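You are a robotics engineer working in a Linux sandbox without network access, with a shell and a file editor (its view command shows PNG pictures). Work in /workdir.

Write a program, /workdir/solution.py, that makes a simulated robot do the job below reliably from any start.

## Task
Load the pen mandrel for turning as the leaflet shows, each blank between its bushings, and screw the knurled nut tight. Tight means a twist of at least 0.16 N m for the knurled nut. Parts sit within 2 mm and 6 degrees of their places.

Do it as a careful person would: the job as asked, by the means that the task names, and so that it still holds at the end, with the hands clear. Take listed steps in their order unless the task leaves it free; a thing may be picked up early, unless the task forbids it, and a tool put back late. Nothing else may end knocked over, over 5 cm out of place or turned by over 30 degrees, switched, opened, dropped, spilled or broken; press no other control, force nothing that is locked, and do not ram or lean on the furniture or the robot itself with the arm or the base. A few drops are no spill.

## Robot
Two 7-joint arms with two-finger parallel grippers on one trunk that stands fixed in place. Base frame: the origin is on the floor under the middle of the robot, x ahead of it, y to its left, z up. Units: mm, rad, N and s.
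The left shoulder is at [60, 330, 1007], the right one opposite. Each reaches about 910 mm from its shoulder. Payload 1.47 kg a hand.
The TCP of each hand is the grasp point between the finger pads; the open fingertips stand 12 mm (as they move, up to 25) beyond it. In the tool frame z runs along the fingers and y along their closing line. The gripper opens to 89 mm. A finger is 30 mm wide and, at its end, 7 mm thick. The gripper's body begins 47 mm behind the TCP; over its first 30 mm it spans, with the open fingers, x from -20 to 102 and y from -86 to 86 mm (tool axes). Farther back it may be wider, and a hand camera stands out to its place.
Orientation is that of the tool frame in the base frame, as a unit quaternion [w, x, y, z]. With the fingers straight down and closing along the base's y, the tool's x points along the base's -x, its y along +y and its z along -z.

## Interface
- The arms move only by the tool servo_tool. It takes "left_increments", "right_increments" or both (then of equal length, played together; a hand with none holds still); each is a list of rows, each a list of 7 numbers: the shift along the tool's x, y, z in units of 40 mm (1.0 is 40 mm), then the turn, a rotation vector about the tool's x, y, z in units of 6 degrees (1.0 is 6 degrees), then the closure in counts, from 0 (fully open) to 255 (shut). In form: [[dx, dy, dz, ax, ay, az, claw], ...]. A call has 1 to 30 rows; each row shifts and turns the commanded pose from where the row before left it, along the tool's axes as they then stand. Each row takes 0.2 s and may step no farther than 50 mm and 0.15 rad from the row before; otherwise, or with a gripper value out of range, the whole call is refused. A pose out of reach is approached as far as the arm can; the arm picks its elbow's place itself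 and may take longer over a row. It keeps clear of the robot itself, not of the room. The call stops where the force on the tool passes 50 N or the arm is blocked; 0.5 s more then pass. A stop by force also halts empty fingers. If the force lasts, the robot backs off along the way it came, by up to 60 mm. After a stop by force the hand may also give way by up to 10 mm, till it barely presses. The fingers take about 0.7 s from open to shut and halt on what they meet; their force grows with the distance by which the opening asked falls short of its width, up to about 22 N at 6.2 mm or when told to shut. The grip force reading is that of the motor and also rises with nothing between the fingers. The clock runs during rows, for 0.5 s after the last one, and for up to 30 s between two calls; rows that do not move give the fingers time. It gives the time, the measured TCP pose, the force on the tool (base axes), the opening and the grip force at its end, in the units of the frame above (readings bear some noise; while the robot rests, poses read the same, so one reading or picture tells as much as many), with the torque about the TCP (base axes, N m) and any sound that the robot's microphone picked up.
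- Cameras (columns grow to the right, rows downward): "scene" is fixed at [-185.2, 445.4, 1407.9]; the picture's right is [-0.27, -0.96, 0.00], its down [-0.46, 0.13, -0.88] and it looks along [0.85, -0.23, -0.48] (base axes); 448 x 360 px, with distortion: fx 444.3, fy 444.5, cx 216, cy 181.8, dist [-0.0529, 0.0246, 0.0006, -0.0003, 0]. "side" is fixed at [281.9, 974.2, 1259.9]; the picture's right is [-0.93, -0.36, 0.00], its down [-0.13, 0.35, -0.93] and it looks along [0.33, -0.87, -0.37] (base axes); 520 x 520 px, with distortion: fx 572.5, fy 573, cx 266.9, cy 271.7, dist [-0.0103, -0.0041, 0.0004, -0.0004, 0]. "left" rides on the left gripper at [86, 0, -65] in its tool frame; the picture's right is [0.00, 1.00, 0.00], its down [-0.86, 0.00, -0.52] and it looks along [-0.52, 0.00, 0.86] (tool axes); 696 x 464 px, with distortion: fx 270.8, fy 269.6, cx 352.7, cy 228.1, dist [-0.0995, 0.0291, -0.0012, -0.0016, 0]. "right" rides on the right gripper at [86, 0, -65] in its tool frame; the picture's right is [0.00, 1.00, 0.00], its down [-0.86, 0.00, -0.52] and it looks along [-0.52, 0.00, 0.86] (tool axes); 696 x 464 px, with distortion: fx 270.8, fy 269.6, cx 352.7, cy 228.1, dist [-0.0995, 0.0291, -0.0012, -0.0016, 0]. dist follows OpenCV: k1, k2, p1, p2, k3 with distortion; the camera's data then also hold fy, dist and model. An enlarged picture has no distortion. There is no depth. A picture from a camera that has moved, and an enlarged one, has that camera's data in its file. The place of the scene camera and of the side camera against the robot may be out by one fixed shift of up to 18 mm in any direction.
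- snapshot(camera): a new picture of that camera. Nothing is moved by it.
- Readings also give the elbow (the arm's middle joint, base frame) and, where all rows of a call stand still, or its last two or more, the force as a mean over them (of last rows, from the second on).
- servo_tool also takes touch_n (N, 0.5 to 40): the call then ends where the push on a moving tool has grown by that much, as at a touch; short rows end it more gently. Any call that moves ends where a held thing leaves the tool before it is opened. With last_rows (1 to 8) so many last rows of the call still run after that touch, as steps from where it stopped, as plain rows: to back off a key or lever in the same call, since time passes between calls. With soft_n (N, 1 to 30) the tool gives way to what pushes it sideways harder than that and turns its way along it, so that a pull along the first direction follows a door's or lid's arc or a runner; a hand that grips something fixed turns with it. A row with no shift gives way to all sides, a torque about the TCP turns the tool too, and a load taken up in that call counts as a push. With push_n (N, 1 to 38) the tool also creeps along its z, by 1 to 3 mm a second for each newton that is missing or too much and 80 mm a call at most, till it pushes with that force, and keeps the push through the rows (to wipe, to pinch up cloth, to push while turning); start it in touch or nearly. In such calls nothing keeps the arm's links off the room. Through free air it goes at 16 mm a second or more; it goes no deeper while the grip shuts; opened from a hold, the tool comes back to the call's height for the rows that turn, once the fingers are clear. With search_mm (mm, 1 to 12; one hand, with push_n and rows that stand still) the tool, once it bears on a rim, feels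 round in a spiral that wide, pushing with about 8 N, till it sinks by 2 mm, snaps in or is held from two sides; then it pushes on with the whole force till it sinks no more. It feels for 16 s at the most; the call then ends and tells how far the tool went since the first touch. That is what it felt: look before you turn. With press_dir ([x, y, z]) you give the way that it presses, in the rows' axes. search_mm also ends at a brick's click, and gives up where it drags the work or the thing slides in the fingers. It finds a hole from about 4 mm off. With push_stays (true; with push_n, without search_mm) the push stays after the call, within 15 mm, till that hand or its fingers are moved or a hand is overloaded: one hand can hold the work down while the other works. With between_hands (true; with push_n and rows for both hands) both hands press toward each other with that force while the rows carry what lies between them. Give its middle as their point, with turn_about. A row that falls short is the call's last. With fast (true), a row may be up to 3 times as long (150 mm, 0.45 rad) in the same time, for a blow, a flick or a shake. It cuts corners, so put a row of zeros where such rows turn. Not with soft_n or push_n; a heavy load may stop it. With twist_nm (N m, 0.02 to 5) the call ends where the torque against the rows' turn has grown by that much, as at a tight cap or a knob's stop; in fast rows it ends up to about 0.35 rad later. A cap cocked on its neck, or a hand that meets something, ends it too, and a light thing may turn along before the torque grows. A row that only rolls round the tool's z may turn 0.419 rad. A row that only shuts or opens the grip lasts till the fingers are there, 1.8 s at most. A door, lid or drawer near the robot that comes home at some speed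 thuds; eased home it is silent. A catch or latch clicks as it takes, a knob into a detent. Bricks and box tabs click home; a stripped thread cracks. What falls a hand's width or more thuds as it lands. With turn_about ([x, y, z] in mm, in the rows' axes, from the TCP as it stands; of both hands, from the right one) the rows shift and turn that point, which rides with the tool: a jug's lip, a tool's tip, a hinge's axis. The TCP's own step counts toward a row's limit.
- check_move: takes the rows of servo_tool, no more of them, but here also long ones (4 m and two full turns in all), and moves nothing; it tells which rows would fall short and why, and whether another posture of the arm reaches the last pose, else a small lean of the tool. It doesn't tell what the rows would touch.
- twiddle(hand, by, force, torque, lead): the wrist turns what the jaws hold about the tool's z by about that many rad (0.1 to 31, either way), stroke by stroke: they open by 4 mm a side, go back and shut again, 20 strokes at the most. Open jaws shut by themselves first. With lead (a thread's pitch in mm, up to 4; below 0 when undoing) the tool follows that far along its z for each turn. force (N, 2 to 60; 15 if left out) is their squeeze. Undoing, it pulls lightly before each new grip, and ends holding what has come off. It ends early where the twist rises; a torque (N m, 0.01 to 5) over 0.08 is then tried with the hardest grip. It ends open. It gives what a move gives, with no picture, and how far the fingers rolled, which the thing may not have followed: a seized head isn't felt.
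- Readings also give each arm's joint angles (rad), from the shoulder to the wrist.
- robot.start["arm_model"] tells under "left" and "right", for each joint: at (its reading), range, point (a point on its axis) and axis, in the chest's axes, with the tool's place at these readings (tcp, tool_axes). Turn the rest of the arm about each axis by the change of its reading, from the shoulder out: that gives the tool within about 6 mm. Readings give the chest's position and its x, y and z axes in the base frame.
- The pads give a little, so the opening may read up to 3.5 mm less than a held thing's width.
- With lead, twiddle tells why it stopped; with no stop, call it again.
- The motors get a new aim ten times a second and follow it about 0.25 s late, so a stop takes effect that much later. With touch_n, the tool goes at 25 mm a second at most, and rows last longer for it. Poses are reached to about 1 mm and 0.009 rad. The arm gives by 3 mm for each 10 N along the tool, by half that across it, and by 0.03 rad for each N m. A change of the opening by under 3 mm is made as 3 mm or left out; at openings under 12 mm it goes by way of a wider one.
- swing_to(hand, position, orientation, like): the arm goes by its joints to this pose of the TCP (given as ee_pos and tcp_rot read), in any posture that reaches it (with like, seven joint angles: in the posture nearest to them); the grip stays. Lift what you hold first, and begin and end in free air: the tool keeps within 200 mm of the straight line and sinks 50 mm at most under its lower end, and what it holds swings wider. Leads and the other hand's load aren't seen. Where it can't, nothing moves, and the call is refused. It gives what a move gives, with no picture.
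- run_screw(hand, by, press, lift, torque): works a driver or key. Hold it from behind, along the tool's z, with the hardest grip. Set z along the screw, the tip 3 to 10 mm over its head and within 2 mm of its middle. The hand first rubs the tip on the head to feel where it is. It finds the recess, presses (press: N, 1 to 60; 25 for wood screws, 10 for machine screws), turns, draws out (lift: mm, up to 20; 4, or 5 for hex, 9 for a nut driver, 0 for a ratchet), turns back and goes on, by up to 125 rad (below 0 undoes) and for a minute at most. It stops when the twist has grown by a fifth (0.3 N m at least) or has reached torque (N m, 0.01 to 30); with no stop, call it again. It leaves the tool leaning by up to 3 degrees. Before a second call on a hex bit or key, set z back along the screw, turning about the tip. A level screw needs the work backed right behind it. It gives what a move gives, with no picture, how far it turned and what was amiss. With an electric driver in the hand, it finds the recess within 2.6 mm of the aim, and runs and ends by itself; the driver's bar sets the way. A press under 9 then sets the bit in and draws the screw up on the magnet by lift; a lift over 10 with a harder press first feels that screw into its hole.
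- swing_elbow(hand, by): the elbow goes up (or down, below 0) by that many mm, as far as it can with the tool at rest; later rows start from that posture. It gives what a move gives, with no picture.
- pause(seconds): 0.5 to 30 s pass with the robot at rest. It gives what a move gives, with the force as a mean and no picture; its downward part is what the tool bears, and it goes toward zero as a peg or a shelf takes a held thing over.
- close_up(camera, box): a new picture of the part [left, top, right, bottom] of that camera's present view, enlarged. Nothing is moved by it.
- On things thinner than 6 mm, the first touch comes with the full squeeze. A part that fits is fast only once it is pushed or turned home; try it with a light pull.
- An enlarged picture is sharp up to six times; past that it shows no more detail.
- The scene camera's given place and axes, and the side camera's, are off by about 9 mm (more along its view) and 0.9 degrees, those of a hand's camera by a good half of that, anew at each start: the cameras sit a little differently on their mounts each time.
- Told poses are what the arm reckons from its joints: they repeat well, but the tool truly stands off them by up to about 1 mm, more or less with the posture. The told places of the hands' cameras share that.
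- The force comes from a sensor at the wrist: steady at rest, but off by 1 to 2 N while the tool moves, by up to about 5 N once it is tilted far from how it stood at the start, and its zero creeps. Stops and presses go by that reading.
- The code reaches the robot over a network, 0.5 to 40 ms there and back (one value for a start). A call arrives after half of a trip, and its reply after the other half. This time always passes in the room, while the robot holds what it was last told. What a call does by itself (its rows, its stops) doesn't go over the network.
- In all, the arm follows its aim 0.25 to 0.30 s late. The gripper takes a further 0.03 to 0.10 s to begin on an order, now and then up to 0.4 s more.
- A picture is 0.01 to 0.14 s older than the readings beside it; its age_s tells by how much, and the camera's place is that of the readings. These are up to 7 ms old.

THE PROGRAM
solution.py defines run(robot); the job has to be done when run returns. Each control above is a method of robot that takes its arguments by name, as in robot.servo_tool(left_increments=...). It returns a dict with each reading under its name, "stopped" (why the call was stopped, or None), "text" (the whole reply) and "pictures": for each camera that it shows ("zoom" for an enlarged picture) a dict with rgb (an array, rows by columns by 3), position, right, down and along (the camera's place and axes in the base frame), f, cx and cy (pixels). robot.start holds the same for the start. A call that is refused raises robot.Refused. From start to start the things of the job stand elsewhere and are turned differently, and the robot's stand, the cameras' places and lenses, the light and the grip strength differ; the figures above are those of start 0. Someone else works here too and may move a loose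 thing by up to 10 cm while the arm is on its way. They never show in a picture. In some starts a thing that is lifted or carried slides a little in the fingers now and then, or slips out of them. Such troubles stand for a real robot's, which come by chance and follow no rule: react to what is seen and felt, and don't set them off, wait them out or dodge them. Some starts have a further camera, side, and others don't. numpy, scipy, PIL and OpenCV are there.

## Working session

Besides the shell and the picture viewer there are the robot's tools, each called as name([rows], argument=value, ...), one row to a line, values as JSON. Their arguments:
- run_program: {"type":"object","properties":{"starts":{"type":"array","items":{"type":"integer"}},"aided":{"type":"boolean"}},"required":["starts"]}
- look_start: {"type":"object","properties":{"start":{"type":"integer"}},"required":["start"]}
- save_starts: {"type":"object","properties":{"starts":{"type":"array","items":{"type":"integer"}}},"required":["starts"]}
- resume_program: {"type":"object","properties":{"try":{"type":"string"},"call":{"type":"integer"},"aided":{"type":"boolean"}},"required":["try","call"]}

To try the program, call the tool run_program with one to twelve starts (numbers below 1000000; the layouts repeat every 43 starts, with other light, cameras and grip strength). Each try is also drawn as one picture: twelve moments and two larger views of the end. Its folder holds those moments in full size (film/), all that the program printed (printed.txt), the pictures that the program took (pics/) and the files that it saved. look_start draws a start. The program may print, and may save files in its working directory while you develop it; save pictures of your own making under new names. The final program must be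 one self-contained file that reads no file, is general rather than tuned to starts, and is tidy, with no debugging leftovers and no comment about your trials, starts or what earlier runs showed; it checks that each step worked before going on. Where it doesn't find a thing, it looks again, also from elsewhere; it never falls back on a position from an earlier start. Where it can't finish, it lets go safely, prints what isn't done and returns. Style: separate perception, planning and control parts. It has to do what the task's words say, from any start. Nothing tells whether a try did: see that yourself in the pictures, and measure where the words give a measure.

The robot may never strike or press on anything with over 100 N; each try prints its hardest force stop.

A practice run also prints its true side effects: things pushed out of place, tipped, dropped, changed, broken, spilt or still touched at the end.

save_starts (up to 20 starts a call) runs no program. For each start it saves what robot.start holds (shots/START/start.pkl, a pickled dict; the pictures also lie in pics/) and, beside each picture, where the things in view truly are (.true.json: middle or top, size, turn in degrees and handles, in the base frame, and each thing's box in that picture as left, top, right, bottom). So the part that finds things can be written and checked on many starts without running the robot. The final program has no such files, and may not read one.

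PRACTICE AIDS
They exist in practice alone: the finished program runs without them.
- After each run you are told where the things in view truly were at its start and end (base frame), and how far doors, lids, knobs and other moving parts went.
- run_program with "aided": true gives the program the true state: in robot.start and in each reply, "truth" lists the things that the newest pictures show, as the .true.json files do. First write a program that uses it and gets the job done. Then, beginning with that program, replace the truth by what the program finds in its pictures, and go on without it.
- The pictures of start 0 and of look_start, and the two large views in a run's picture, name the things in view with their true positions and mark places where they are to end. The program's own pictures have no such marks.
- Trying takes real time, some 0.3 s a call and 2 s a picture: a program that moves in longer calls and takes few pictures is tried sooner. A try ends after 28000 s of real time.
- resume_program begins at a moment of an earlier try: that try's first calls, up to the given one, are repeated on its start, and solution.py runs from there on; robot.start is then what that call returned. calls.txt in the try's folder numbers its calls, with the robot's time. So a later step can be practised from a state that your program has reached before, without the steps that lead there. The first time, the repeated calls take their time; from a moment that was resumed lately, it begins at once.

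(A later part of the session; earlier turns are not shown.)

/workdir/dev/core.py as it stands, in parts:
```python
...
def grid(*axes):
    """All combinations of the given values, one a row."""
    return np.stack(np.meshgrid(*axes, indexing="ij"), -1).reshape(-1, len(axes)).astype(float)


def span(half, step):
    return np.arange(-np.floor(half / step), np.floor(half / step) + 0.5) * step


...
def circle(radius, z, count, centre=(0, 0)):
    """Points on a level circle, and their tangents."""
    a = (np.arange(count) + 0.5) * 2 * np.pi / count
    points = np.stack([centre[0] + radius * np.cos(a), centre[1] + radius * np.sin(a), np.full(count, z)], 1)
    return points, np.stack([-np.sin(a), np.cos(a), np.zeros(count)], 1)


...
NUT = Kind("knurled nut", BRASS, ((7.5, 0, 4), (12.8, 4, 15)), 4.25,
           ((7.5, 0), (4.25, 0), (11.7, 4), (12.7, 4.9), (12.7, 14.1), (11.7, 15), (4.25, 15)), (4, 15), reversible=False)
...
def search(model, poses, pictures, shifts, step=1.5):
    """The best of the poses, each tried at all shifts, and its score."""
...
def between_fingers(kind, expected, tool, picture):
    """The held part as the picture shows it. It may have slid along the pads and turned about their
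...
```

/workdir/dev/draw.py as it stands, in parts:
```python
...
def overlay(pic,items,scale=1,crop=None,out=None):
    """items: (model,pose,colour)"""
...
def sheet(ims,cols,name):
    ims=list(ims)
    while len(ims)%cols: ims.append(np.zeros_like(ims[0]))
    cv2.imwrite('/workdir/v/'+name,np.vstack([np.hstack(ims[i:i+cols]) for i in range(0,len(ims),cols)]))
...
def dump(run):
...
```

```bash
cd /workdir && cat src/50_control.py src/52_observer.py
```

```text
# ======================================================================================
# Control
# ======================================================================================

class Trouble(Exception):
    """A step did not work out."""


def quaternion_matrix(q):
    w, vector = q[0], np.array(q[1:], float)
    size = np.linalg.norm(vector)
    return rotation(vector / max(size, 1e-9) * 2 * np.arctan2(size, w))


def matrix_quaternion(R):
    vector = rotation_vector(R)
    angle = np.linalg.norm(vector)
    return [float(np.cos(angle / 2)), *(vector / max(angle, 1e-9) * np.sin(angle / 2)).tolist()]


class Arm:
    """One arm with its gripper and camera."""
    ROW_SHIFT, ROW_TURN = 40.0, deg(6)     # the units of servo_tool's rows

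    def __init__(self, robot, side):
        self.robot, self.side = robot, side
        self.chain = Chain(robot.start["arm_model"][side], robot.start["chest position"], robot.start["chest axes"])
        self.lens = {key: value for key, value in robot.start["pictures"][side].items() if key != "rgb"}
        self.size = np.array(np.shape(robot.start["pictures"][side]["rgb"])[1::-1])
        self.mount = np.zeros(6)
        self.claw = 0
        self.read(robot.start)
        self.aim = self.pose

    def read(self, reply):
        def value(name):
            return np.array(reply[f"{self.side}_{name}"], float)
        self.reply = reply
        self.pose = Pose(value("ee_pos"), quaternion_matrix(value("tcp_rot")))
        self.joints, self.opening = value("joint angles"), float(value("opening"))
        self.force = value("mean force" if f"{self.side}_mean force" in reply else "ft_force")
        self.torque = value("torque")

    def call(self, control, **arguments):
        """A control other than servo_tool that may move this arm."""
        self.read(getattr(self.robot, control)(hand=self.side, **arguments))
        self.aim = self.pose
        return self.reply

    # ---- motion

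    def rows(self, waypoints, step, turn):
        rows, last = [], self.aim
        for pose in waypoints:
            shift, spin = pose.p - last.p, rotation_vector(last.R.T @ pose.R)
            count = int(max(1, np.ceil(np.linalg.norm(shift) / step), np.ceil(np.linalg.norm(spin) / turn)))
            for k in range(count):
                axes = last.R @ rotation(spin * k / count)
                rows.append([*(axes.T @ shift / count / self.ROW_SHIFT).tolist(), *(spin / count / self.ROW_TURN).tolist(), self.claw])
            last = pose
        return rows

    def play(self, rows, **options):
        """Runs the rows; True if none was stopped or fell short."""
        for first in range(0, len(rows), 30):
            self.read(self.robot.servo_tool(**{f"{self.side}_increments": rows[first:first + 30]}, **options))
            if self.reply["stopped"] or any("out of reach" in key for key in self.reply):
                return False
        return True

    def move(self, *waypoints, step=40.0, turn=0.13, **options):
        """Straight through the waypoints; True if the last was reached without a stop."""
        still = [] if options else [[0.0] * 6 + [self.claw]]
        arrived = self.play(self.rows(waypoints, step, turn) + still, **options)
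        self.aim = waypoints[-1] if arrived else self.pose
        return arrived

    def swing(self, pose, joints, splits=0):
        """By the joints to a pose in free air, if need be half the way at a time; True if the arm got there."""
        try:
            self.call("swing_to", position=pose.p.tolist(), orientation=matrix_quaternion(pose.R), like=joints.tolist())
            return not self.reply["stopped"] and np.linalg.norm(self.pose.p - pose.p) < 10
        except self.robot.Refused:
            if np.linalg.norm(self.pose.p - pose.p) < 80 and np.abs(self.joints - joints).max() < 0.7:
                return self.move(pose)
        halfway = (self.joints + joints) / 2
        via = Pose((self.pose.p + pose.p) / 2, self.chain.forward(halfway)[2].R)
        halfway = self.chain.solve(via, halfway) if splits else None
        return halfway is not None and self.swing(via, halfway, splits - 1) and self.swing(pose, joints, splits - 1)

    def travel(self, pose, joints=None):
        """To a pose high in free air with the elbow up, if need be by way of a relaxed posture; True if the arm got there."""
        joints = self.chain.solve(pose) if joints is None else joints
        if joints is None:
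            return False
        arrived = self.swing(pose, joints, 3)
        for anchor in ((self.pose.p + pose.p) / 2, pose.p, self.chain.shoulder + EX):
            way = self.chain.outward(anchor)
            via = Pose(self.chain.shoulder + 480 * heading(way) + 130 * UP, facing(way, deg(15)))
            relaxed = None if arrived else self.chain.solve(via)
            if relaxed is not None:
                arrived = self.swing(via, relaxed, 2) and self.swing(pose, joints, 3)
        sag = self.chain.forward(joints)[0][3, 2] - self.chain.forward(self.joints)[0][3, 2]
        if arrived and sag > 15:
            self.call("swing_elbow", by=float(sag))
        return arrived

    def park(self):
        """Out of the way, in front of its own shoulder."""
        return self.travel(Pose(self.chain.shoulder + [250, 0, 165], facing(0, 0)))

    def settle(self, target, tolerance=0.35):
        """To the target in free air, correcting sideways misses."""
        for _ in range(4):
            if not self.move(target.shifted(3 * UP), target):
                return False
            miss = self.pose.p - target.p
            if np.hypot(miss[0], miss[1]) < tolerance:
                break
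            self.aim = Pose(self.pose.p, self.pose.R if np.linalg.norm(miss) > 1.5 else self.aim.R)
        return True

    def feel_down(self, push):
        """Presses straight down, feeling round for a hole where it meets a rim."""
        self.play([[0.0] * 6 + [self.claw]] * 2, push_n=push, search_mm=3, press_dir=(self.pose.R.T @ -UP).tolist())
        self.aim = Pose(self.pose.p, self.aim.R)

    def set_opening(self, opening):
        self.claw = int(np.clip(round(255 * (1 - opening / FULL_OPENING)), 0, 255))
        self.play([[0.0] * 6 + [self.claw]] * 2)

    # ---- pictures

    def blinds(self):
        return [Box(self.pose @ box.pose, box.half + 1.5) for box in finger_boxes(self.opening)]

    def enlarge(self, middle, zoom):
        half = self.size / zoom / 2
        middle = np.clip(middle, half, self.size - half)
        reply = self.robot.close_up(camera=self.side, box=[*(middle - half).tolist(), *(middle + half).tolist()])
        return Picture(reply["pictures"]["zoom"], self.mount, self.blinds())

    def close_up(self, point, zoom):
        """An enlarged picture about a point, as near to its middle as the camera's view allows."""
        camera = self.pose @ CAMERA_IN_TOOL
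        view = dict(self.lens, rgb=np.zeros((1, 1, 3)), position=camera.p, **dict(zip(("right", "down", "along"), camera.R.T)))
        return self.enlarge(Picture(view, self.mount).project(point), zoom)

    def look_at(self, point, size):
        """A close-up that just takes in a thing of that size."""
        distance = np.linalg.norm((self.pose @ CAMERA_IN_TOOL).p - point)
        return self.close_up(point, np.clip(self.size[1] / self.lens["f"] * distance / size, 1.2, 6.0))

    def mosaic(self):
        """Four enlarged pictures that together show what lies ahead of the fingers."""
        return [self.enlarge(self.size * share, 2.5) for share in grid([0.31, 0.69], [0.2, 0.56])]


class Observer:
    """Carries the hand's camera about, high over the bench, to learn what is where."""
    # (azimuth, tilt, slant) in degrees of the views that fix the mandrel and the camera's mounting
    MANDREL_VIEWS = ((0, 20, -5), (60, 40, 5), (0, 50, 8), (-60, 40, 5), (-60, 0, -10), (60, 0, -10))
    # stations in the mandrel's frame: each further survey takes the next set
    STATIONS = (((190, -40), (0, -40), (-190, -40)),
                ((240, -10), (90, -90), (-90, 10), (-260, -70)),
                ((230, -100), (80, 20), (-100, -100), (-330, -10)))

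    def __init__(self, arm):
        self.arm, self.surveys, self.finder = arm, 0, None

    def measure_mandrel(self, guess):
        """Its pose, with y pointing away from the robot; None if it is not there."""
        arm, outward, sightings = self.arm, self.arm.chain.outward(guess.p), []
        for azimuth, tilt, slant in deg(self.MANDREL_VIEWS):
            if arm.travel(viewpoint(guess.p, 400, outward + azimuth, tilt, slant)):
                picture = arm.close_up(guess.p + 50 * UP, 3)
                pose = fit_mandrel(picture, guess, 16 if sightings else 26)
                if pose:
                    sightings.append((picture, pose))
                    guess = yawed(pose.p, pose.yaw)
        if len(sightings) < 4:
            return None
        mandrel, arm.mount = calibrate(sightings, self.finger_anchors(guess))
        return yawed(mandrel.p, mandrel.yaw + np.pi * (mandrel.R[:, 1] @ heading(outward) < 0))

    def finger_anchors(self, mandrel):
        """Where the fingertips are and where they show, seen against the bench."""
        arm = self.arm
        arm.travel(viewpoint(mandrel.p, 400, arm.chain.outward(mandrel.p), deg(45), deg(8)))
        arm.set_opening(50)
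        picture, fingers, tool = Picture(arm.close_up(arm.pose.to_world([0, 0, 8]), 2.2).shot), Fingers(arm.opening), arm.pose
        arm.set_opening(FULL_OPENING)
        seen, score = fit_fingers(picture, fingers, tool)
        return [(picture, tool.to_world(fingers.landmarks), seen.to_world(fingers.landmarks))] if score > 0.6 else []

    def stand(self, planner, poses):
        """To the first of the poses that the arm can take; False if there is none."""
        for pose in poses:
            joints = planner.posture(pose)
            if joints is not None and self.arm.travel(pose, joints):
                return True
        return False

    def survey(self, planner):
        """Finds the fixtures and the parts that are not yet on the rod."""
        arm, scene, views = self.arm, planner.scene, []
        rear = azimuth_of(scene.mandrel.R[:, 1])
        arm.set_opening(FULL_OPENING)
        for u, v in self.STATIONS[self.surveys % len(self.STATIONS)]:
            spot = scene.mandrel.to_world([u, v, 0])
            aside = wrap(arm.chain.outward(spot) - rear)
            if self.stand(planner, (viewpoint(spot, 395, rear + share * aside, deg(24), slant)
                                    for share, slant in ((0, 0), (0.5, 0), (1, 0), (1, 0.2)))):
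                views.append(arm.mosaic())
        self.surveys += 1
        if not views:
            raise Trouble("the bench could not be looked over")
        survey = Survey(views, scene)
        found = find_fixtures(survey)
        scene.fixtures = found + [old for old in scene.fixtures if all(old.model is not new.model for new in found)]
        scene.bare, self.finder = survey.bare_places(), PartFinder(survey)
        sightings = self.finder.find_all(STACK[scene.loaded:])
        scene.parts = [sighting.part for sighting in sightings]
        return [sighting.part for sighting in sightings if sighting.score < PartFinder.SURE or sighting.part.lean > deg(5)]

    def inspect(self, planner, part):
        """Looks at a doubtful part from several sides; True if it is there, its pose then brought up to date."""
        arm, place, pictures = self.arm, part.pose.p, []
        outward = arm.chain.outward(place)
        arm.set_opening(FULL_OPENING)
        for aside, slant in deg(((-60, 25), (0, 5), (60, 25))):
            if self.stand(planner, (viewpoint(place, 390 / np.cos(slant + more), outward + share * aside, slant + more + deg(25), slant + more)
                                    for share, more in ((1, 0), (0.6, 0.15), (0.3, 0.3)))):
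                pictures.append(arm.look_at(place, part.kind.diagonal + 50))
                pictures[-1].blinds = [*pictures[-1].blinds, *planner.scene.rod_blinds()]
        others = [other.solid() for other in planner.scene.parts if other is not part]
        sighting = self.finder.identify(part.kind, [place], lambda _: pictures, others, enough=0.6)
        if sighting.score > PartFinder.LIKELY:
            part.pose = sighting.part.pose
        return sighting.score > PartFinder.LIKELY

    def next_on_rod(self, planner):
        """How far over its seat the next part of the stack sits; None if it is not on the rod."""
        arm, scene = self.arm, planner.scene
        kind, outward = STACK[scene.loaded], arm.chain.outward(scene.tip)
        for aside in deg([0, 25]):
            if self.stand(planner, [viewpoint(scene.tip, 300, outward + aside, deg(62), deg(50))]):
                height, score = on_rod(scene, arm.look_at(scene.seat(scene.loaded).p + 5 * UP, kind.diagonal + 40))
                if score > 0.5:
                    return height
        return None
```

```bash
cd /workdir && cat src/54_handler.py src/60_job.py; cat dev/spy.py dev/draw.py
```

```text
class Handler:
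    """Takes parts, and puts them on the bench or the rod. Each skill begins and ends at the height of travel."""
    TORQUE = 0.24   # N m, half as much again as the nut needs

    def __init__(self, arm, planner):
        self.arm, self.planner, self.scene = arm, planner, planner.scene
        self.hold, self.tip = None, planner.scene.tip

    @property
    def held_pose(self):
        return self.arm.pose @ self.hold.pose

    def check_hold(self):
        if self.hold and self.arm.opening < self.hold.width - 5:
            name, self.hold = self.hold.kind.name, None
            raise Trouble(f"the {name} slipped out of the fingers")

    def go(self, *waypoints, **options):
        """A move that is not meant to meet anything."""
        arrived = self.arm.move(*waypoints, **options)
        self.check_hold()
        if not arrived:
            raise Trouble(f"the hand was held up: {self.arm.reply['stopped'] or 'out of reach'}")

    def touch_down(self, depth, force, step=2.0):
        """Straight down by that much at most; True if something was touched."""
        arrived = self.arm.move(self.arm.aim.shifted(-depth * UP), step=step, touch_n=force)
        self.check_hold()
        return not arrived

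    @contextmanager
    def visit(self, stance):
        """Down the stance's way, and back up it afterwards, whatever has happened."""
        arm = self.arm
        arrived = arm.travel(stance.way[0], stance.joints)
        self.check_hold()
        if not arrived:
            self.planner.failures.append(stance.tool)
            raise Trouble("the arm found no way there")
        try:
            if stance.way[1:]:
                self.go(*stance.way[1:], step=30)
            yield
        finally:
            over = arm.aim.at_height(max(stance.way[-1].p[2], arm.aim.p[2]))
            for _ in range(3):
                if arm.move(over, *stance.way[-2::-1], step=30):
                    break
        self.check_hold()

    def let_go(self, opening):
        self.hold = None
        self.arm.set_opening(opening)

    def look_at_hold(self, also=None):
        """Measures how the part now sits between the fingers, in a picture that takes in the point `also`."""
        arm, kind, expected = self.arm, self.hold.kind, self.held_pose
        middle = expected.p if also is None else (expected.p + also) / 2
        picture = arm.look_at(middle, kind.diagonal + 24 + (0 if also is None else kind.radius + 14))
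        sighting = between_fingers(kind, expected, arm.pose, picture)
        if sighting.score < 0.15:
            raise Trouble(f"the {kind.name} cannot be made out between the fingers")
        self.hold = Hold(kind, arm.pose.inverse() @ sighting.part.pose, self.hold.width)
        return picture

    # ---- the bench

    def take(self, part, stance):
        """Lifts the part; False if it rests otherwise than was thought, its pose then brought up to date."""
        arm, kind, planned = self.arm, part.kind, Part(part.kind, stance.part_pose)
        arm.set_opening(stance.opening)
        with self.visit(stance):
            self.go(stance.tool.shifted((kind.length + 25) * UP))
            picture = arm.look_at(planned.pose.p, kind.diagonal + 30)
            seen = resting(planned, picture, 6)
            other_way = Sighting(None, 0.0) if kind.reversible else resting(overturned(planned), picture, 6)
            if max(seen.score, other_way.score) < 0.2:
                raise Trouble(f"the {kind.name} is no longer where it was")
            if other_way.score > 1.15 * seen.score:
                part.pose = other_way.part.pose
                return False
            part.pose = seen.part.pose
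            tool = stance.hold.tool_for(part.pose)
            if np.linalg.norm(tool.p - stance.tool.p) > 4 or turn_between(tool.R, stance.tool.R) > deg(8):
                return False
            self.grasp(part, Stance(stance.hold, tool, stance.opening, stance.cost))
            self.scene.parts.remove(part)
            self.go(arm.aim.shifted(20 * UP), step=5)
        return True

    def grasp(self, part, stance):
        arm, width, over = self.arm, stance.hold.width, part.kind.length + 5
        arm.settle(stance.tool.shifted(over * UP))
        if self.touch_down(over, 4, step=5):
            if arm.pose.p[2] > stance.tool.p[2] + 3.5:
                self.planner.failures.append(stance.tool)
                raise Trouble(f"the fingers met something on their way to the {part.kind.name}")
            arm.move(arm.aim.shifted(UP))
        arm.set_opening(width + 4)
        arm.set_opening(0)
        if not width - 3.5 < arm.opening < width + 2:
            self.planner.failures.append(stance.tool)
            arm.set_opening(max(stance.opening, arm.opening + 5))
            raise Trouble(f"the fingers did not close on the {part.kind.name}")
        self.hold = Hold(part.kind, arm.pose.inverse() @ part.pose, width)

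    def set_down(self, stance):
        """Leaves the held part on the bench."""
        arm, kind, target = self.arm, self.hold.kind, stance.part_pose
        with self.visit(stance):
            self.go(stance.tool.shifted(40 * UP))
            self.look_at_hold()
            tool = self.hold.tool_for(target)
            self.go(tool.shifted(35 * UP), tool.shifted(12 * UP), step=15)
            self.touch_down(20 + stance.drop, 3)
            self.let_go(stance.opening)
            self.scene.parts.append(Part(kind, target.shifted(-stance.drop * UP)))

    # ---- the rod

    def over_tip(self, stance, height, back=0.0):
        """The stance's tool pose shifted till the part's lower end is that high over the rod and that far toward the hand."""
        lower_end = stance.part_pose.to_world([0, 0, -stance.hold.kind.length / 2])
        return stance.tool.shifted(self.tip + height * UP - back * heading(hand_azimuth(stance.tool)) - lower_end)

    def line_up(self, stance):
        """Brings the part upright just over the rod, by sight; gives the stance for the hold as it now is."""
        scene, kind = self.scene, self.hold.kind
        spin = stance.part_pose.yaw - scene.mandrel.yaw
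        for _ in range(3):
            self.go(self.over_tip(stance, 10, kind.radius + 14))
            tip, score = find_tip(self.look_at_hold(also=self.tip), scene.mandrel, 4.0)
            self.tip = tip if score > 0.5 else self.tip
            stance = self.planner.seating(self.hold, spin, scene.solids())
            if stance is None:
                raise Trouble(f"the {kind.name} has slid too far in the fingers")
            if turn_between(stance.tool.R, self.arm.pose.R) < deg(3):
                break
        self.go(self.over_tip(stance, 12))
        self.arm.settle(self.over_tip(stance, 4))
        self.check_hold()
        return stance

    def over_goal(self):
        return self.held_pose.p[2] - self.scene.goal().p[2]

    def feel_down(self):
        self.arm.feel_down(6)
        self.check_hold()

    def enter(self):
        """Down onto the rod's end; True if the rod has gone into the bore."""
        if self.touch_down(13, 4):
            self.feel_down()
        lower_end = self.held_pose.to_world([0, 0, -self.hold.kind.length / 2])
        if self.hold.kind is NUT:
            return flat_distance(lower_end, self.tip) < 2.5 and abs(lower_end[2] - self.tip[2]) < 5
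        return lower_end[2] < self.tip[2] - 6

    def thread(self, stance):
        """Slips the held part over the rod, down to its seat, and lets go; the nut is left on the rod's end."""
        with self.visit(stance):
            for _ in range(3):
                stance = self.line_up(stance)
                if self.enter():
                    break
                self.go(self.arm.aim.shifted(15 * UP), step=10)
            else:
                raise Trouble(f"the {self.hold.kind.name} does not go onto the rod")
            if self.hold.kind is not NUT:
                self.slide_down(stance.drop)
            self.let_go(stance.opening)

    def slide_down(self, drop):
        """Along the rod till the part is `drop` over its seat, or home."""
        arm, free = self.arm, self.over_goal() - (drop or 12)
        if free > 2:
            arm.move(arm.aim.shifted(-free * UP), step=15, soft_n=3)
            arm.aim = Pose(arm.pose.p, arm.aim.R)
            self.check_hold()
        if not drop and self.over_goal() > 1:
            self.touch_down(self.over_goal() + 4, 5)
            if self.over_goal() > 2:
                self.feel_down()

    def reseat(self, part, stance):
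        """Takes hold of a part that is caught on the rod, and works it home."""
        self.arm.set_opening(stance.opening)
        with self.visit(stance):
            self.go(stance.tool.shifted((part.kind.length + 15) * UP))
            self.grasp(part, stance)
            self.feel_down()
            self.let_go(stance.opening)

    def tighten(self, stance):
        """Turns the nut down till the twist has risen to the torque twice running."""
        arm, stops = self.arm, 0
        tool = stance.tool.shifted((self.tip - self.scene.tip))
        arm.set_opening(stance.opening)
        with self.visit(stance):
            arm.settle(tool.shifted(25 * UP))
            if self.touch_down(25, 4, step=5):
                raise Trouble("the fingers met something on their way to the nut")
            for _ in range(8):
                stopped = arm.call("twiddle", by=20, lead=Mandrel.PITCH, torque=self.TORQUE)["stopped"] or ""
                stops = stops + 1 if "torque asked" in stopped else 0
                if stops == 2 or "hold nothing" in stopped:
                    break
            arm.set_opening(stance.opening)
        if stops < 2:
            raise Trouble("the nut does not come tight")


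# ======================================================================================
# The job
# ======================================================================================

class Job:
    SETBACKS = 16   # how many steps may go wrong before the job is given up
    CAUGHT = 3.2    # a part that shows this much higher than those below it did is not home

    def __init__(self, robot):
        self.robot = robot
        self.arms = [Arm(robot, side) for side in ("left", "right")]
        self.observer = self.handler = self.planner = self.scene = None
        self.doubtful = []      # parts to be looked at closely before they are taken
        self.heights = []       # how far over their seats the loaded parts showed

    def set_out(self):
        """Finds the mandrel, and picks the arm that is nearer to it."""
        pictures = [Picture(shot) for shot in self.robot.start["pictures"].values()]
        for guess in spot_mandrel(pictures, (650, 0), 450, 750):
            arm, idle = sorted(self.arms, key=lambda arm: flat_distance(arm.chain.shoulder, guess.p))
            if not idle.park():
                arm.park()
                idle.park()
            self.observer = Observer(arm)
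            mandrel = self.observer.measure_mandrel(guess)
            if mandrel:
                self.scene = Scene(mandrel)
                self.planner = Planner(arm.chain, self.scene)
                self.handler = Handler(arm, self.planner)
                return
        raise Trouble("the mandrel was not found")

    def load(self):
        """Loads part after part; after a setback it first takes stock."""
        self.doubtful, setbacks, upset = self.observer.survey(self.planner), 0, False
        while self.scene.loaded < len(STACK):
            try:
                if not (upset and self.take_stock()):
                    self.fetch()
                self.finish()
                self.scene.loaded, upset = self.scene.loaded + 1, False
            except Trouble:
                setbacks, upset = setbacks + 1, True
                if setbacks > self.SETBACKS:
                    raise

    def take_stock(self):
        """Empties the hand and looks again; True if the next part turns out to be on the rod."""
        self.empty_hand()
        if self.observer.next_on_rod(self.planner) is not None:
            return True
        self.doubtful = self.observer.survey(self.planner)
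        return False

    def empty_hand(self):
        hold = self.handler.hold
        if hold:
            stance = self.planner.setting_down(hold, self.scene.solids(), 0.0) or self.planner.dumping(hold)
            if stance is None:
                raise Trouble(f"there is no room to put the {hold.kind.name} down")
            self.handler.set_down(stance)

    def next_transfer(self):
        """The part to take next and the plan for it; of two alike, the one nearer to the rod."""
        kind = STACK[self.scene.loaded]
        parts = [part for part in self.scene.parts if part.kind is kind]
        for part in sorted(parts, key=lambda part: flat_distance(part.pose.p, self.scene.tip)):
            if part in self.doubtful:
                self.doubtful.remove(part)
                if not self.observer.inspect(self.planner, part):
                    self.scene.parts.remove(part)
                    continue
            transfer = self.planner.transfer(part)
            if transfer:
                return part, transfer
        raise Trouble(f"the {kind.name} cannot be {'taken where it lies' if parts else 'found'}")

    def fetch(self):
        """Brings the next part onto the rod, if need be by way of better places on the bench."""
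        for _ in range(8):
            part, transfer = self.next_transfer()
            if self.handler.take(part, transfer.taking):
                if transfer.threads:
                    return self.handler.thread(transfer.placing)
                self.handler.set_down(transfer.placing)
        raise Trouble(f"the {STACK[self.scene.loaded].name} cannot be got into a good hold")

    def on_rod(self):
        """The next part as it shows on the rod, and how far it is from home."""
        scene, kind, height = self.scene, STACK[self.scene.loaded], self.observer.next_on_rod(self.planner)
        if height is None:
            raise Trouble(f"the {kind.name} is not on the rod")
        gap = height - np.median(self.heights or [height])
        self.heights += [height] * int(gap < self.CAUGHT)
        return Part(kind, scene.seat(scene.loaded).shifted(gap * UP)), gap

    def finish(self):
        """Sees to it that the part on the rod is home, and the nut tight."""
        part, gap = self.on_rod()
        if part.kind is NUT or gap >= self.CAUGHT:
            stance = (self.planner.turning if part.kind is NUT else self.planner.regripping)(part)
            if stance is None:
                raise Trouble(f"the {part.kind.name} cannot be reached on the rod")
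            if part.kind is NUT:
                self.handler.tighten(stance)
            else:
                self.handler.reseat(part, stance)
            if self.on_rod()[1] > self.CAUGHT + 1:
                raise Trouble(f"the {part.kind.name} does not go home")

    def report(self, reason):
        left = STACK[self.scene.loaded if self.scene else 0:]
        print(f"Not done: {reason}. Still to be fitted: {', '.join(kind.name for kind in left)}.")

    def retire(self):
        """Leaves nothing in the hand, and both hands clear of the work."""
        for step in (self.empty_hand if self.handler else None, *(arm.park for arm in self.arms)):
            try:
                step and step()
            except (Trouble, self.robot.Refused) as trouble:
                print(f"Not cleared away: {trouble}.")


def run(robot):
    job = Job(robot)
    try:
        job.set_out()
        job.load()
        print("The mandrel is loaded and its nut is tight.")
    except (Trouble, robot.Refused) as trouble:
        job.report(trouble)
    job.retire()


import pickle, time, sys
np.set_printoptions(suppress=True,precision=2,linewidth=190)
NAMES={'spacer':SPACER,'steel bushing':STEEL_BUSHING,'long pen blank':LONG_BLANK,'brass bushing':BRASS_BUSHING,'short pen blank':SHORT_BLANK,'black bushing':BLACK_BUSHING,'knurled nut':NUT}
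STATE=dict(t=0,n=0,truth=[],job=None); DUMP=[]
def say(*a): print(f"[{STATE['n']:3d} {STATE['t']:5.0f}s]",*a,flush=True)
def true_of(kind,p):
    c=[t for t in STATE['truth'] if NAMES.get(t['name']) is kind]
    if not c: return ''
    t=min(c,key=lambda t:np.linalg.norm(p-t['centre'])); return f"err {p-t['centre']} true tilt {t['tilt']}"
def pk(pic): return (pic.shot,[(b.pose.p,b.pose.R,b.half) for b in pic.blinds],STATE['job'].observer.arm.mount)
def traced(owner,name,show):
    g=owner if isinstance(owner,dict) else None
    f=g[name] if g else getattr(owner,name)
    def w(*a,**k):
        try: r=f(*a,**k)
        except Trouble as e:
            if not getattr(e,'said',0): e.said=1; say('TROUBLE in',name,':',e)
            raise
        s=show(r,*a,**k) if show else None
        if s: say(name,s)
        return r
    if g: g[name]=w
    else: setattr(owner,name,w)
def st(a): return f"tilt {np.degrees(np.arctan2(a.tool.R[2,0],-a.tool.R[2,2])):.0f} az {np.degrees(wrap(hand_azimuth(a.tool)-STATE['job'].planner.chain.outward(a.tool.p))):.0f} c {a.cost:.1f} way {len(a.way)}"
def sh_transfer(t,pl,part):
    if not t: return f'{part.kind.name} NONE'
    return f"{part.kind.name}: {st(t.taking)} w {t.taking.hold.width:.0f}+{t.taking.opening-t.taking.hold.width:.0f} -> {'rod' if t.threads else 'bench lean %.0f'%np.degrees(Part(None,t.placing.part_pose).lean)} {st(t.placing)} drop {t.placing.drop}"
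def sh_rest(r,part,pic,slack):
    DUMP.append(dict(tag='rest',n=STATE['n'],kind=KINDS.index(part.kind),pose=(part.pose.p,part.pose.R),pic=pk(pic)))
    return f"{r.score:.2f} shift {r.part.pose.p-part.pose.p} turn {np.degrees(turn_between(r.part.pose.R,part.pose.R)):.1f} lean {np.degrees(part.lean):.0f} {true_of(part.kind,r.part.pose.p)}"
def sh_held(r,kind,exp,tool,pic):
    ax=facing(hand_azimuth(tool),0)*[1,-1,-1]
    DUMP.append(dict(tag='held',n=STATE['n'],kind=KINDS.index(kind),pose=(exp.p,exp.R),tool=(tool.p,tool.R),pic=pk(pic)))
    return f"{r.score:.2f} shift {(r.part.pose.p-exp.p)@ax} turn {np.degrees(rotation_vector(r.part.pose.R@exp.R.T)@ax)} {true_of(kind,r.part.pose.p)}"
def sh_rod(r,sc,pic):
    DUMP.append(dict(tag='rod',n=STATE['n'],loaded=sc.loaded,M=(sc.mandrel.p,sc.mandrel.R),pic=pk(pic)))
    return f"{STACK[sc.loaded].name} {np.array(r)} {true_of(STACK[sc.loaded],sc.seat(sc.loaded).p)}"
G=globals()
traced(Planner,'transfer',sh_transfer); traced(G,'resting',sh_rest); traced(G,'between_fingers',sh_held); traced(G,'on_rod',sh_rod)
traced(G,'find_tip',lambda r,pic,M,s: STATE['job'].scene and f"{r[0]-STATE['job'].scene.tip} {r[1]:.2f}")
traced(G,'calibrate',lambda r,s,a: f"{r[0].p} yaw {np.degrees(r[0].yaw):.1f} mount {r[1][:3]} {np.degrees(r[1][3:])} views {len(s)} anchors {len(a)}")
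traced(PartFinder,'find_all',lambda r,*a:'; '.join(f"{s.part.kind.name} {s.part.pose.p.round()} {np.degrees(s.part.lean):.0f}deg {s.score:.2f}" for s in r))
traced(PartFinder,'identify',lambda r,self,kind,*a,**k: k and (f"{kind.name} {r.score:.2f}"+(f" {r.part.pose.p} lean {np.degrees(r.part.lean):.0f} {true_of(kind,r.part.pose.p)}" if r.part else '')))
def sh_feel(r,arm,push):
    h=STATE['job'].handler
    return f"over goal {h.over_goal():.1f} lateral {(h.held_pose.p-h.tip)[:2]} F {arm.force}"
traced(Arm,'feel_down',sh_feel)
traced(Handler,'touch_down',lambda r,h,d,*a,**k: (r or h.hold) and f"{r} "+(f"over goal {h.over_goal():.1f}" if h.hold else f"z {h.arm.pose.p[2]:.1f}"))
for n in ('take','set_down','thread','tighten','reseat'): traced(Handler,n,None)
for n in ('fetch','finish','take_stock'): traced(Job,n,None)
def sh_travel(r,arm,pose,joints=None):
    n=STATE.pop('ref',0); q=arm.chain.solve(pose) if joints is None else joints
    if n or not r or np.abs(arm.joints-q).max()>.5: return f"{r} refusals {n} wanted {q} got {arm.joints}"
traced(Arm,'travel',sh_travel)
_init=Job.__init__
def init(self,robot): STATE['job']=self; _init(self,robot)
Job.__init__=init
_run=run
def run(robot):
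    class Spy:
        def __getattr__(self,n):
            f=getattr(robot,n)
            if n in('start','Refused'): return f
            def g(**k):
                try: r=f(**k)
                except robot.Refused as e: (say('refused',n,e) if n!='swing_to' else STATE.update(ref=STATE.get('ref',0)+1)); raise
                STATE['n']+=1; STATE['t']=r.get('t',STATE['t'])
                if n=='swing_elbow': say(n,k)
                if n=='twiddle': say(n,r.get('fingers rolled'),r[k['hand']+'_ee_pos'])
                if r.get('truth'): STATE['truth']=r['truth']
                if r.get('stopped') and 'touch_n' not in k and 'search_mm' not in k: say(n,'stopped:',r['stopped'])
                for key in r:
                    if 'out of reach' in key or 'sound' in key: say(n,key,r[key])
                return r
            return g
    t0=time.process_time()
    try: _run(Spy())
    finally: pickle.dump(DUMP,open('dump.pkl','wb'))
    print('.'*1500)
    say('END loaded',STATE['job'].scene and STATE['job'].scene.loaded,f'cpu {time.process_time()-t0:.0f}')
import sys; sys.path.insert(0,'/workdir/dev')
from core import *
import pickle,glob
np.set_printoptions(suppress=True,precision=2,linewidth=190)
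def overlay(pic,items,scale=1,crop=None,out=None):
    """items: (model,pose,colour)"""
    im=np.ascontiguousarray(pic.rgb[...,::-1]); o=np.zeros(2)
    if crop is not None:
        c=pic.project(crop[0]); h=crop[1]*pic.scale(crop[0]); scale=out/(2*h); o=c-h
        im=cv2.warpAffine(im,np.array([[scale,0,-o[0]*scale],[0,scale,-o[1]*scale]]),(out,out),flags=cv2.INTER_CUBIC)
    elif scale!=1: im=cv2.warpAffine(im,np.array([[scale,0,0],[0,scale,0]],float),(int(im.shape[1]*scale),int(im.shape[0]*scale)),flags=cv2.INTER_CUBIC)
    for model,pose,col in items:
        loc,_=pic.outline(model,pose,1.5)
        if len(loc):
            for x,y in (pic.project(pose.to_world(loc))-o)*scale: cv2.circle(im,(int(x*16),int(y*16)),10,col,-1,cv2.LINE_AA,4)
    return im
def sheet(ims,cols,name):
    ims=list(ims)
    while len(ims)%cols: ims.append(np.zeros_like(ims[0]))
    cv2.imwrite('/workdir/v/'+name,np.vstack([np.hstack(ims[i:i+cols]) for i in range(0,len(ims),cols)]))
def label(im,t,y=12):
    cv2.putText(im,t,(3,y),cv2.FONT_HERSHEY_SIMPLEX,0.4,(0,255,255),1); return im
NAMES={'spacer':SPACER,'steel bushing':STEEL_BUSHING,'long pen blank':LONG_BLANK,'brass bushing':BRASS_BUSHING,'short pen blank':SHORT_BLANK,'black bushing':BLACK_BUSHING,'knurled nut':NUT}
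def surveys(): return {int(f.split('start')[1].split('/')[0]):f for f in sorted(glob.glob('/workdir/runs/01[5-7]_start*/survey.pkl')) if 'start86' not in f}
def load(s):
    d=pickle.load(open(surveys()[s],'rb'))
    d['views']=[[Picture(shot,d['mount'],[Box(Pose(p,R),h) for p,R,h in bl]) for shot,bl in v] for v in d['views']]
    d['M']=Pose(*d['M']); tr=[]
    for t in d['truth']:
        if not any(t['name']==o['name'] and np.linalg.norm(np.subtract(t['centre'],o['centre']))<4 for o in tr): tr.append(t)
    d['truth']=tr; d['by']={t['name']:t for t in tr}
    return d
def true_parts(d):
    dz=d['M'].p[2]-748
    out=[]
    for t in d['truth']:
        if t['name'] in NAMES:
            out.append(Part(NAMES[t['name']],Pose(np.array(t['centre'])+[0,0,dz],rotation(deg(t['yaw'])*UP)@rotation(deg(t['tilt'])*EY))))
    return sorted(out,key=lambda p:KINDS.index(p.kind))
def best_tile(view,p):
    ok=[q for q in view if q.frames(p,15)]
    return min(ok,key=lambda q:np.abs(q.project(p)/q.rgb.shape[1::-1]-.5).max()) if ok else None
def scene(s):
    d=pickle.load(open('/workdir/dev/scenes.pkl','rb'))[s]; models=[BUSHING_BOARD,BLANK_STAND,KIT_TRAY,Leaflet,Wall]
    sc=Scene(Pose(*d['M']),[Fixture(models[i],Pose(p,R)) for i,p,R in d['fx']],[Part(KINDS[i],Pose(p,R)) for i,p,R in d['parts']],d['bare'])
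    st=pickle.load(open(f'/workdir/shots/{s%43}/start.pkl','rb'))
    return Planner(Chain(st['arm_model'][d['side']],st['chest position'],st['chest axes']),sc)
def describe(pl,t):
    if not t: return 'NONE'
    def st(a): return f"tilt {np.degrees(np.arctan2(a.tool.R[2,0],-a.tool.R[2,2])):.0f} az {np.degrees(wrap(hand_azimuth(a.tool)-pl.chain.outward(a.tool.p))):.0f} c {a.cost:.1f}"
    return f"{st(t.taking)} w {t.taking.hold.width:.0f}+{t.taking.opening-t.taking.hold.width:.0f} -> {'rod' if t.threads else 'bench lean %.0f'%np.degrees(Part(None,t.placing.part_pose).lean)} {st(t.placing)} drop {t.placing.drop}"
def topview(pl,centre,half=130,size=330,extra=()):
    sc=pl.scene; M=sc.mandrel; c=M.to_local(centre)[:2]; k=size/2/half; im=np.full((size,size,3),255,np.uint8)
    def px(p): l=M.to_local(p)[...,:2]-c; return np.stack([size/2+k*l[...,0],size/2-k*l[...,1]],-1)
    for so,col in [(s,(0,0,0)) for s in sc.solids()[1:]]+[(s,(0,0,255)) for s in extra]:
        if so.half.max()>1000: continue
        pts=so.pose.to_world(grid(*[[-h,h] for h in so.half])) if isinstance(so,Box) else so.pose.to_world(np.vstack([circle(so.half[0],z,16)[0] for z in(-so.half[2],so.half[2])]))
        cv2.polylines(im,[cv2.convexHull(px(pts).astype(np.int32))],True,col,1)
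    d=unit((pl.chain.shoulder-centre)*[1,1,0]); cv2.line(im,tuple(px(centre+d*60).astype(int)),tuple(px(centre+d*130).astype(int)),(0,160,0),1)
    return im
def dump(run):
    D=pickle.load(open(glob.glob(f'/workdir/runs/{run}*/dump.pkl')[0],'rb'))
    for d in D:
        shot,bl,mount=d['pic']; d['pic']=Picture(shot,mount,[Box(Pose(p,R),h) for p,R,h in bl])
        for k in ('pose','tool','M'):
            if k in d: d[k]=Pose(*d[k])
        if 'kind' in d: d['kind']=KINDS[d['kind']]
    return D
```

```bash
cd /workdir && cat > /tmp/n1.py <<'E'
import sys; sys.path.insert(0,'/workdir/dev')
from draw import *
ims=[]
for run in ('028_start25','028_start36','025_start3'):
    try: D=dump(run)
    except Exception as e: print(run,e); continue
    for d in D:
        if d.get('kind') is NUT and d['tag']=='held':
            s=between_fingers(NUT,d['pose'],d['tool'],d['pic'])
            print(run,d['n'],s.score,s.part.pose.p-d['pose'].p, np.linalg.norm(d['pic'].eye-d['pose'].p))
            ims.append(overlay(d['pic'],[],crop=(d['pose'].p,20),out=500))
            ims.append(overlay(d['pic'],[(NUT,s.part.pose,(0,0,255)),(NUT,d['pose'],(0,255,0))],crop=(d['pose'].p,20),out=500))
sheet(ims[:4],2,'n1.png')
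E
python3 /tmp/n1.py
```

```text
028_start25 240 0.5013529856170735 [-0.83 -0.72  3.98] 133.80361305507947
028_start36 235 0.46435315471019484 [-1.65 -0.38  5.07] 130.449605836771
025_start3 244 0.2670243709629045 [ 0.17  0.11 -0.11] 122.7910361801869
025_start3 248 0.2913382558208212 [ 5.18 -3.32  5.62] 128.92846287998293
025_start3 289 0.28911638700861586 [-0.29 -0.99  0.3 ] 122.11167221608464
025_start3 293 0.3167598325986091 [-0.02  0.27  0.06] 122.0668615942402
025_start3 334 0.267813101487342 [0.   0.16 0.05] 123.09902181249348
025_start3 338 0.30764099275410817 [ 1.39 -1.3   1.72] 125.98881604602455
025_start3 373 0.29614015719842324 [-0.14 -0.18  0.15] 122.63926089194464
```

View /workdir/v/n1.png

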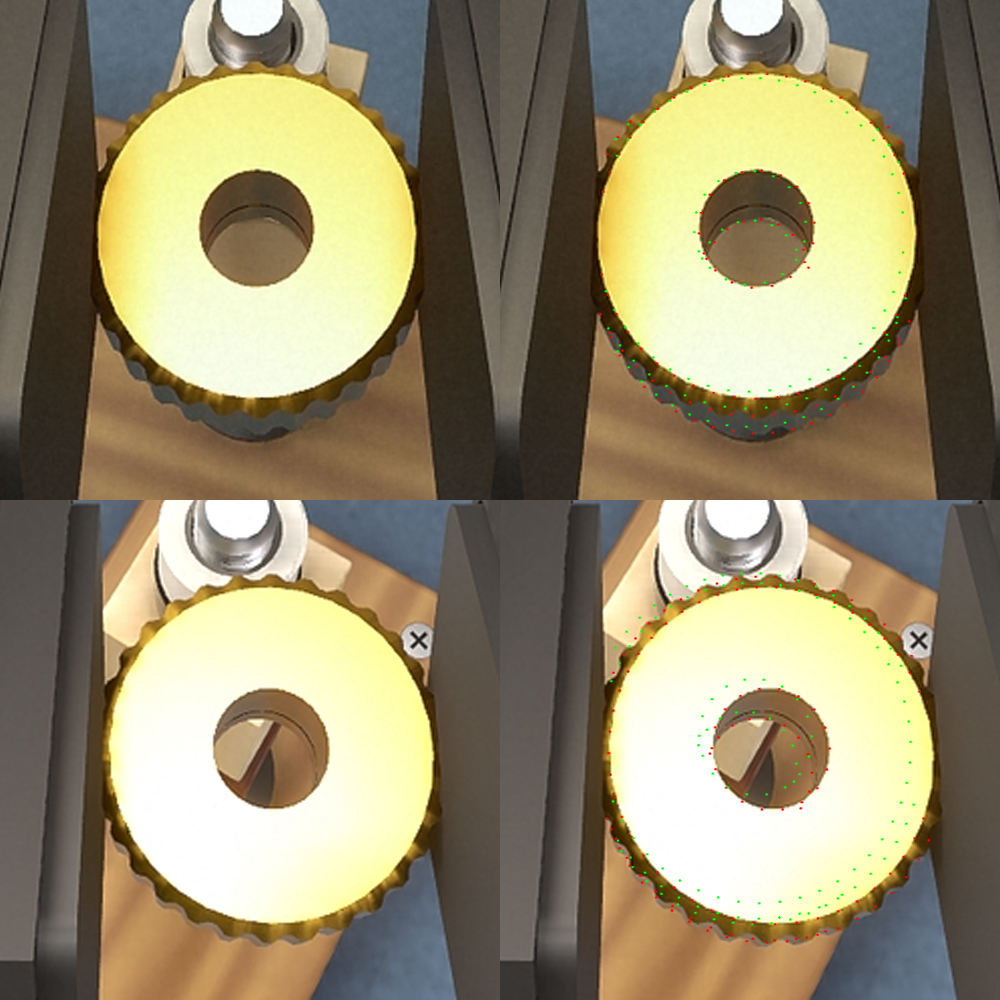

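```bash
cd /workdir && cat > /tmp/n2.py <<'E'
import sys; sys.path.insert(0,'/workdir/dev')
from draw import *
class C:
    def __init__(s,r,z): s.r,s.z=r,z
    def edges(s,eye,step): return circle(s.r,s.z,100)
for run in ('028_start25','028_start36','025_start3'):
    D=dump(run)
    for d in D:
        if d.get('kind') is NUT and d['tag'] in('held','rest') and d['pose'].R[2,2]>0.9:
            out=[]
            for rs in (np.arange(11.3,12.5,0.05),np.arange(3.9,4.7,0.05)):
                best=[]
                for r in rs:
                    p,s=search(C(r,7.5),[d['pose']],[d['pic']],grid(span(2,0.1),span(2,0.1),[0]))
                    best.append((round(s,2),round(r,2)))
                out.append(max(best))
            print(run,d['tag'],d['n'],out,np.linalg.norm(d['pic'].eye-d['pose'].p).round())
E
python3 /tmp/n2.py
```

```text
028_start25 rest 228 [(np.float64(0.95), np.float64(12.1)), (np.float64(0.96), np.float64(4.35))] 173.0
028_start25 held 240 [(np.float64(0.95), np.float64(12.2)), (np.float64(0.95), np.float64(4.4))] 134.0
028_start36 rest 223 [(np.float64(0.94), np.float64(12.2)), (np.float64(0.96), np.float64(4.35))] 170.0
028_start36 held 235 [(np.float64(0.95), np.float64(12.25)), (np.float64(0.94), np.float64(4.45))] 130.0
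025_start3 rest 235 [(np.float64(0.72), np.float64(12.0)), (np.float64(0.92), np.float64(4.4))] 153.0
025_start3 held 244 [(np.float64(0.82), np.float64(11.85)), (np.float64(0.93), np.float64(4.35))] 123.0
025_start3 held 248 [(np.float64(0.44), np.float64(12.05)), (np.float64(0.61), np.float64(4.7))] 129.0
025_start3 rest 277 [(np.float64(0.66), np.float64(12.0)), (np.float64(0.95), np.float64(4.35))] 153.0
025_start3 held 289 [(np.float64(0.82), np.float64(12.05)), (np.float64(0.95), np.float64(4.25))] 122.0
025_start3 held 293 [(np.float64(0.49), np.float64(11.6)), (np.float64(0.86), np.float64(4.55))] 122.0
025_start3 rest 322 [(np.float64(0.76), np.float64(11.95)), (np.float64(0.96), np.float64(4.3))] 154.0
025_start3 held 334 [(np.float64(0.83), np.float64(11.9)), (np.float64(0.94), np.float64(4.3))] 123.0
025_start3 held 338 [(np.float64(0.76), np.float64(12.1)), (np.float64(0.92), np.float64(4.35))] 126.0
025_start3 rest 362 [(np.float64(0.66), np.float64(11.9)), (np.float64(0.96), np.float64(4.25))] 154.0
025_start3 held 373 [(np.float64(0.83), np.float64(11.9)), (np.float64(0.95), np.float64(4.25))] 123.0
```

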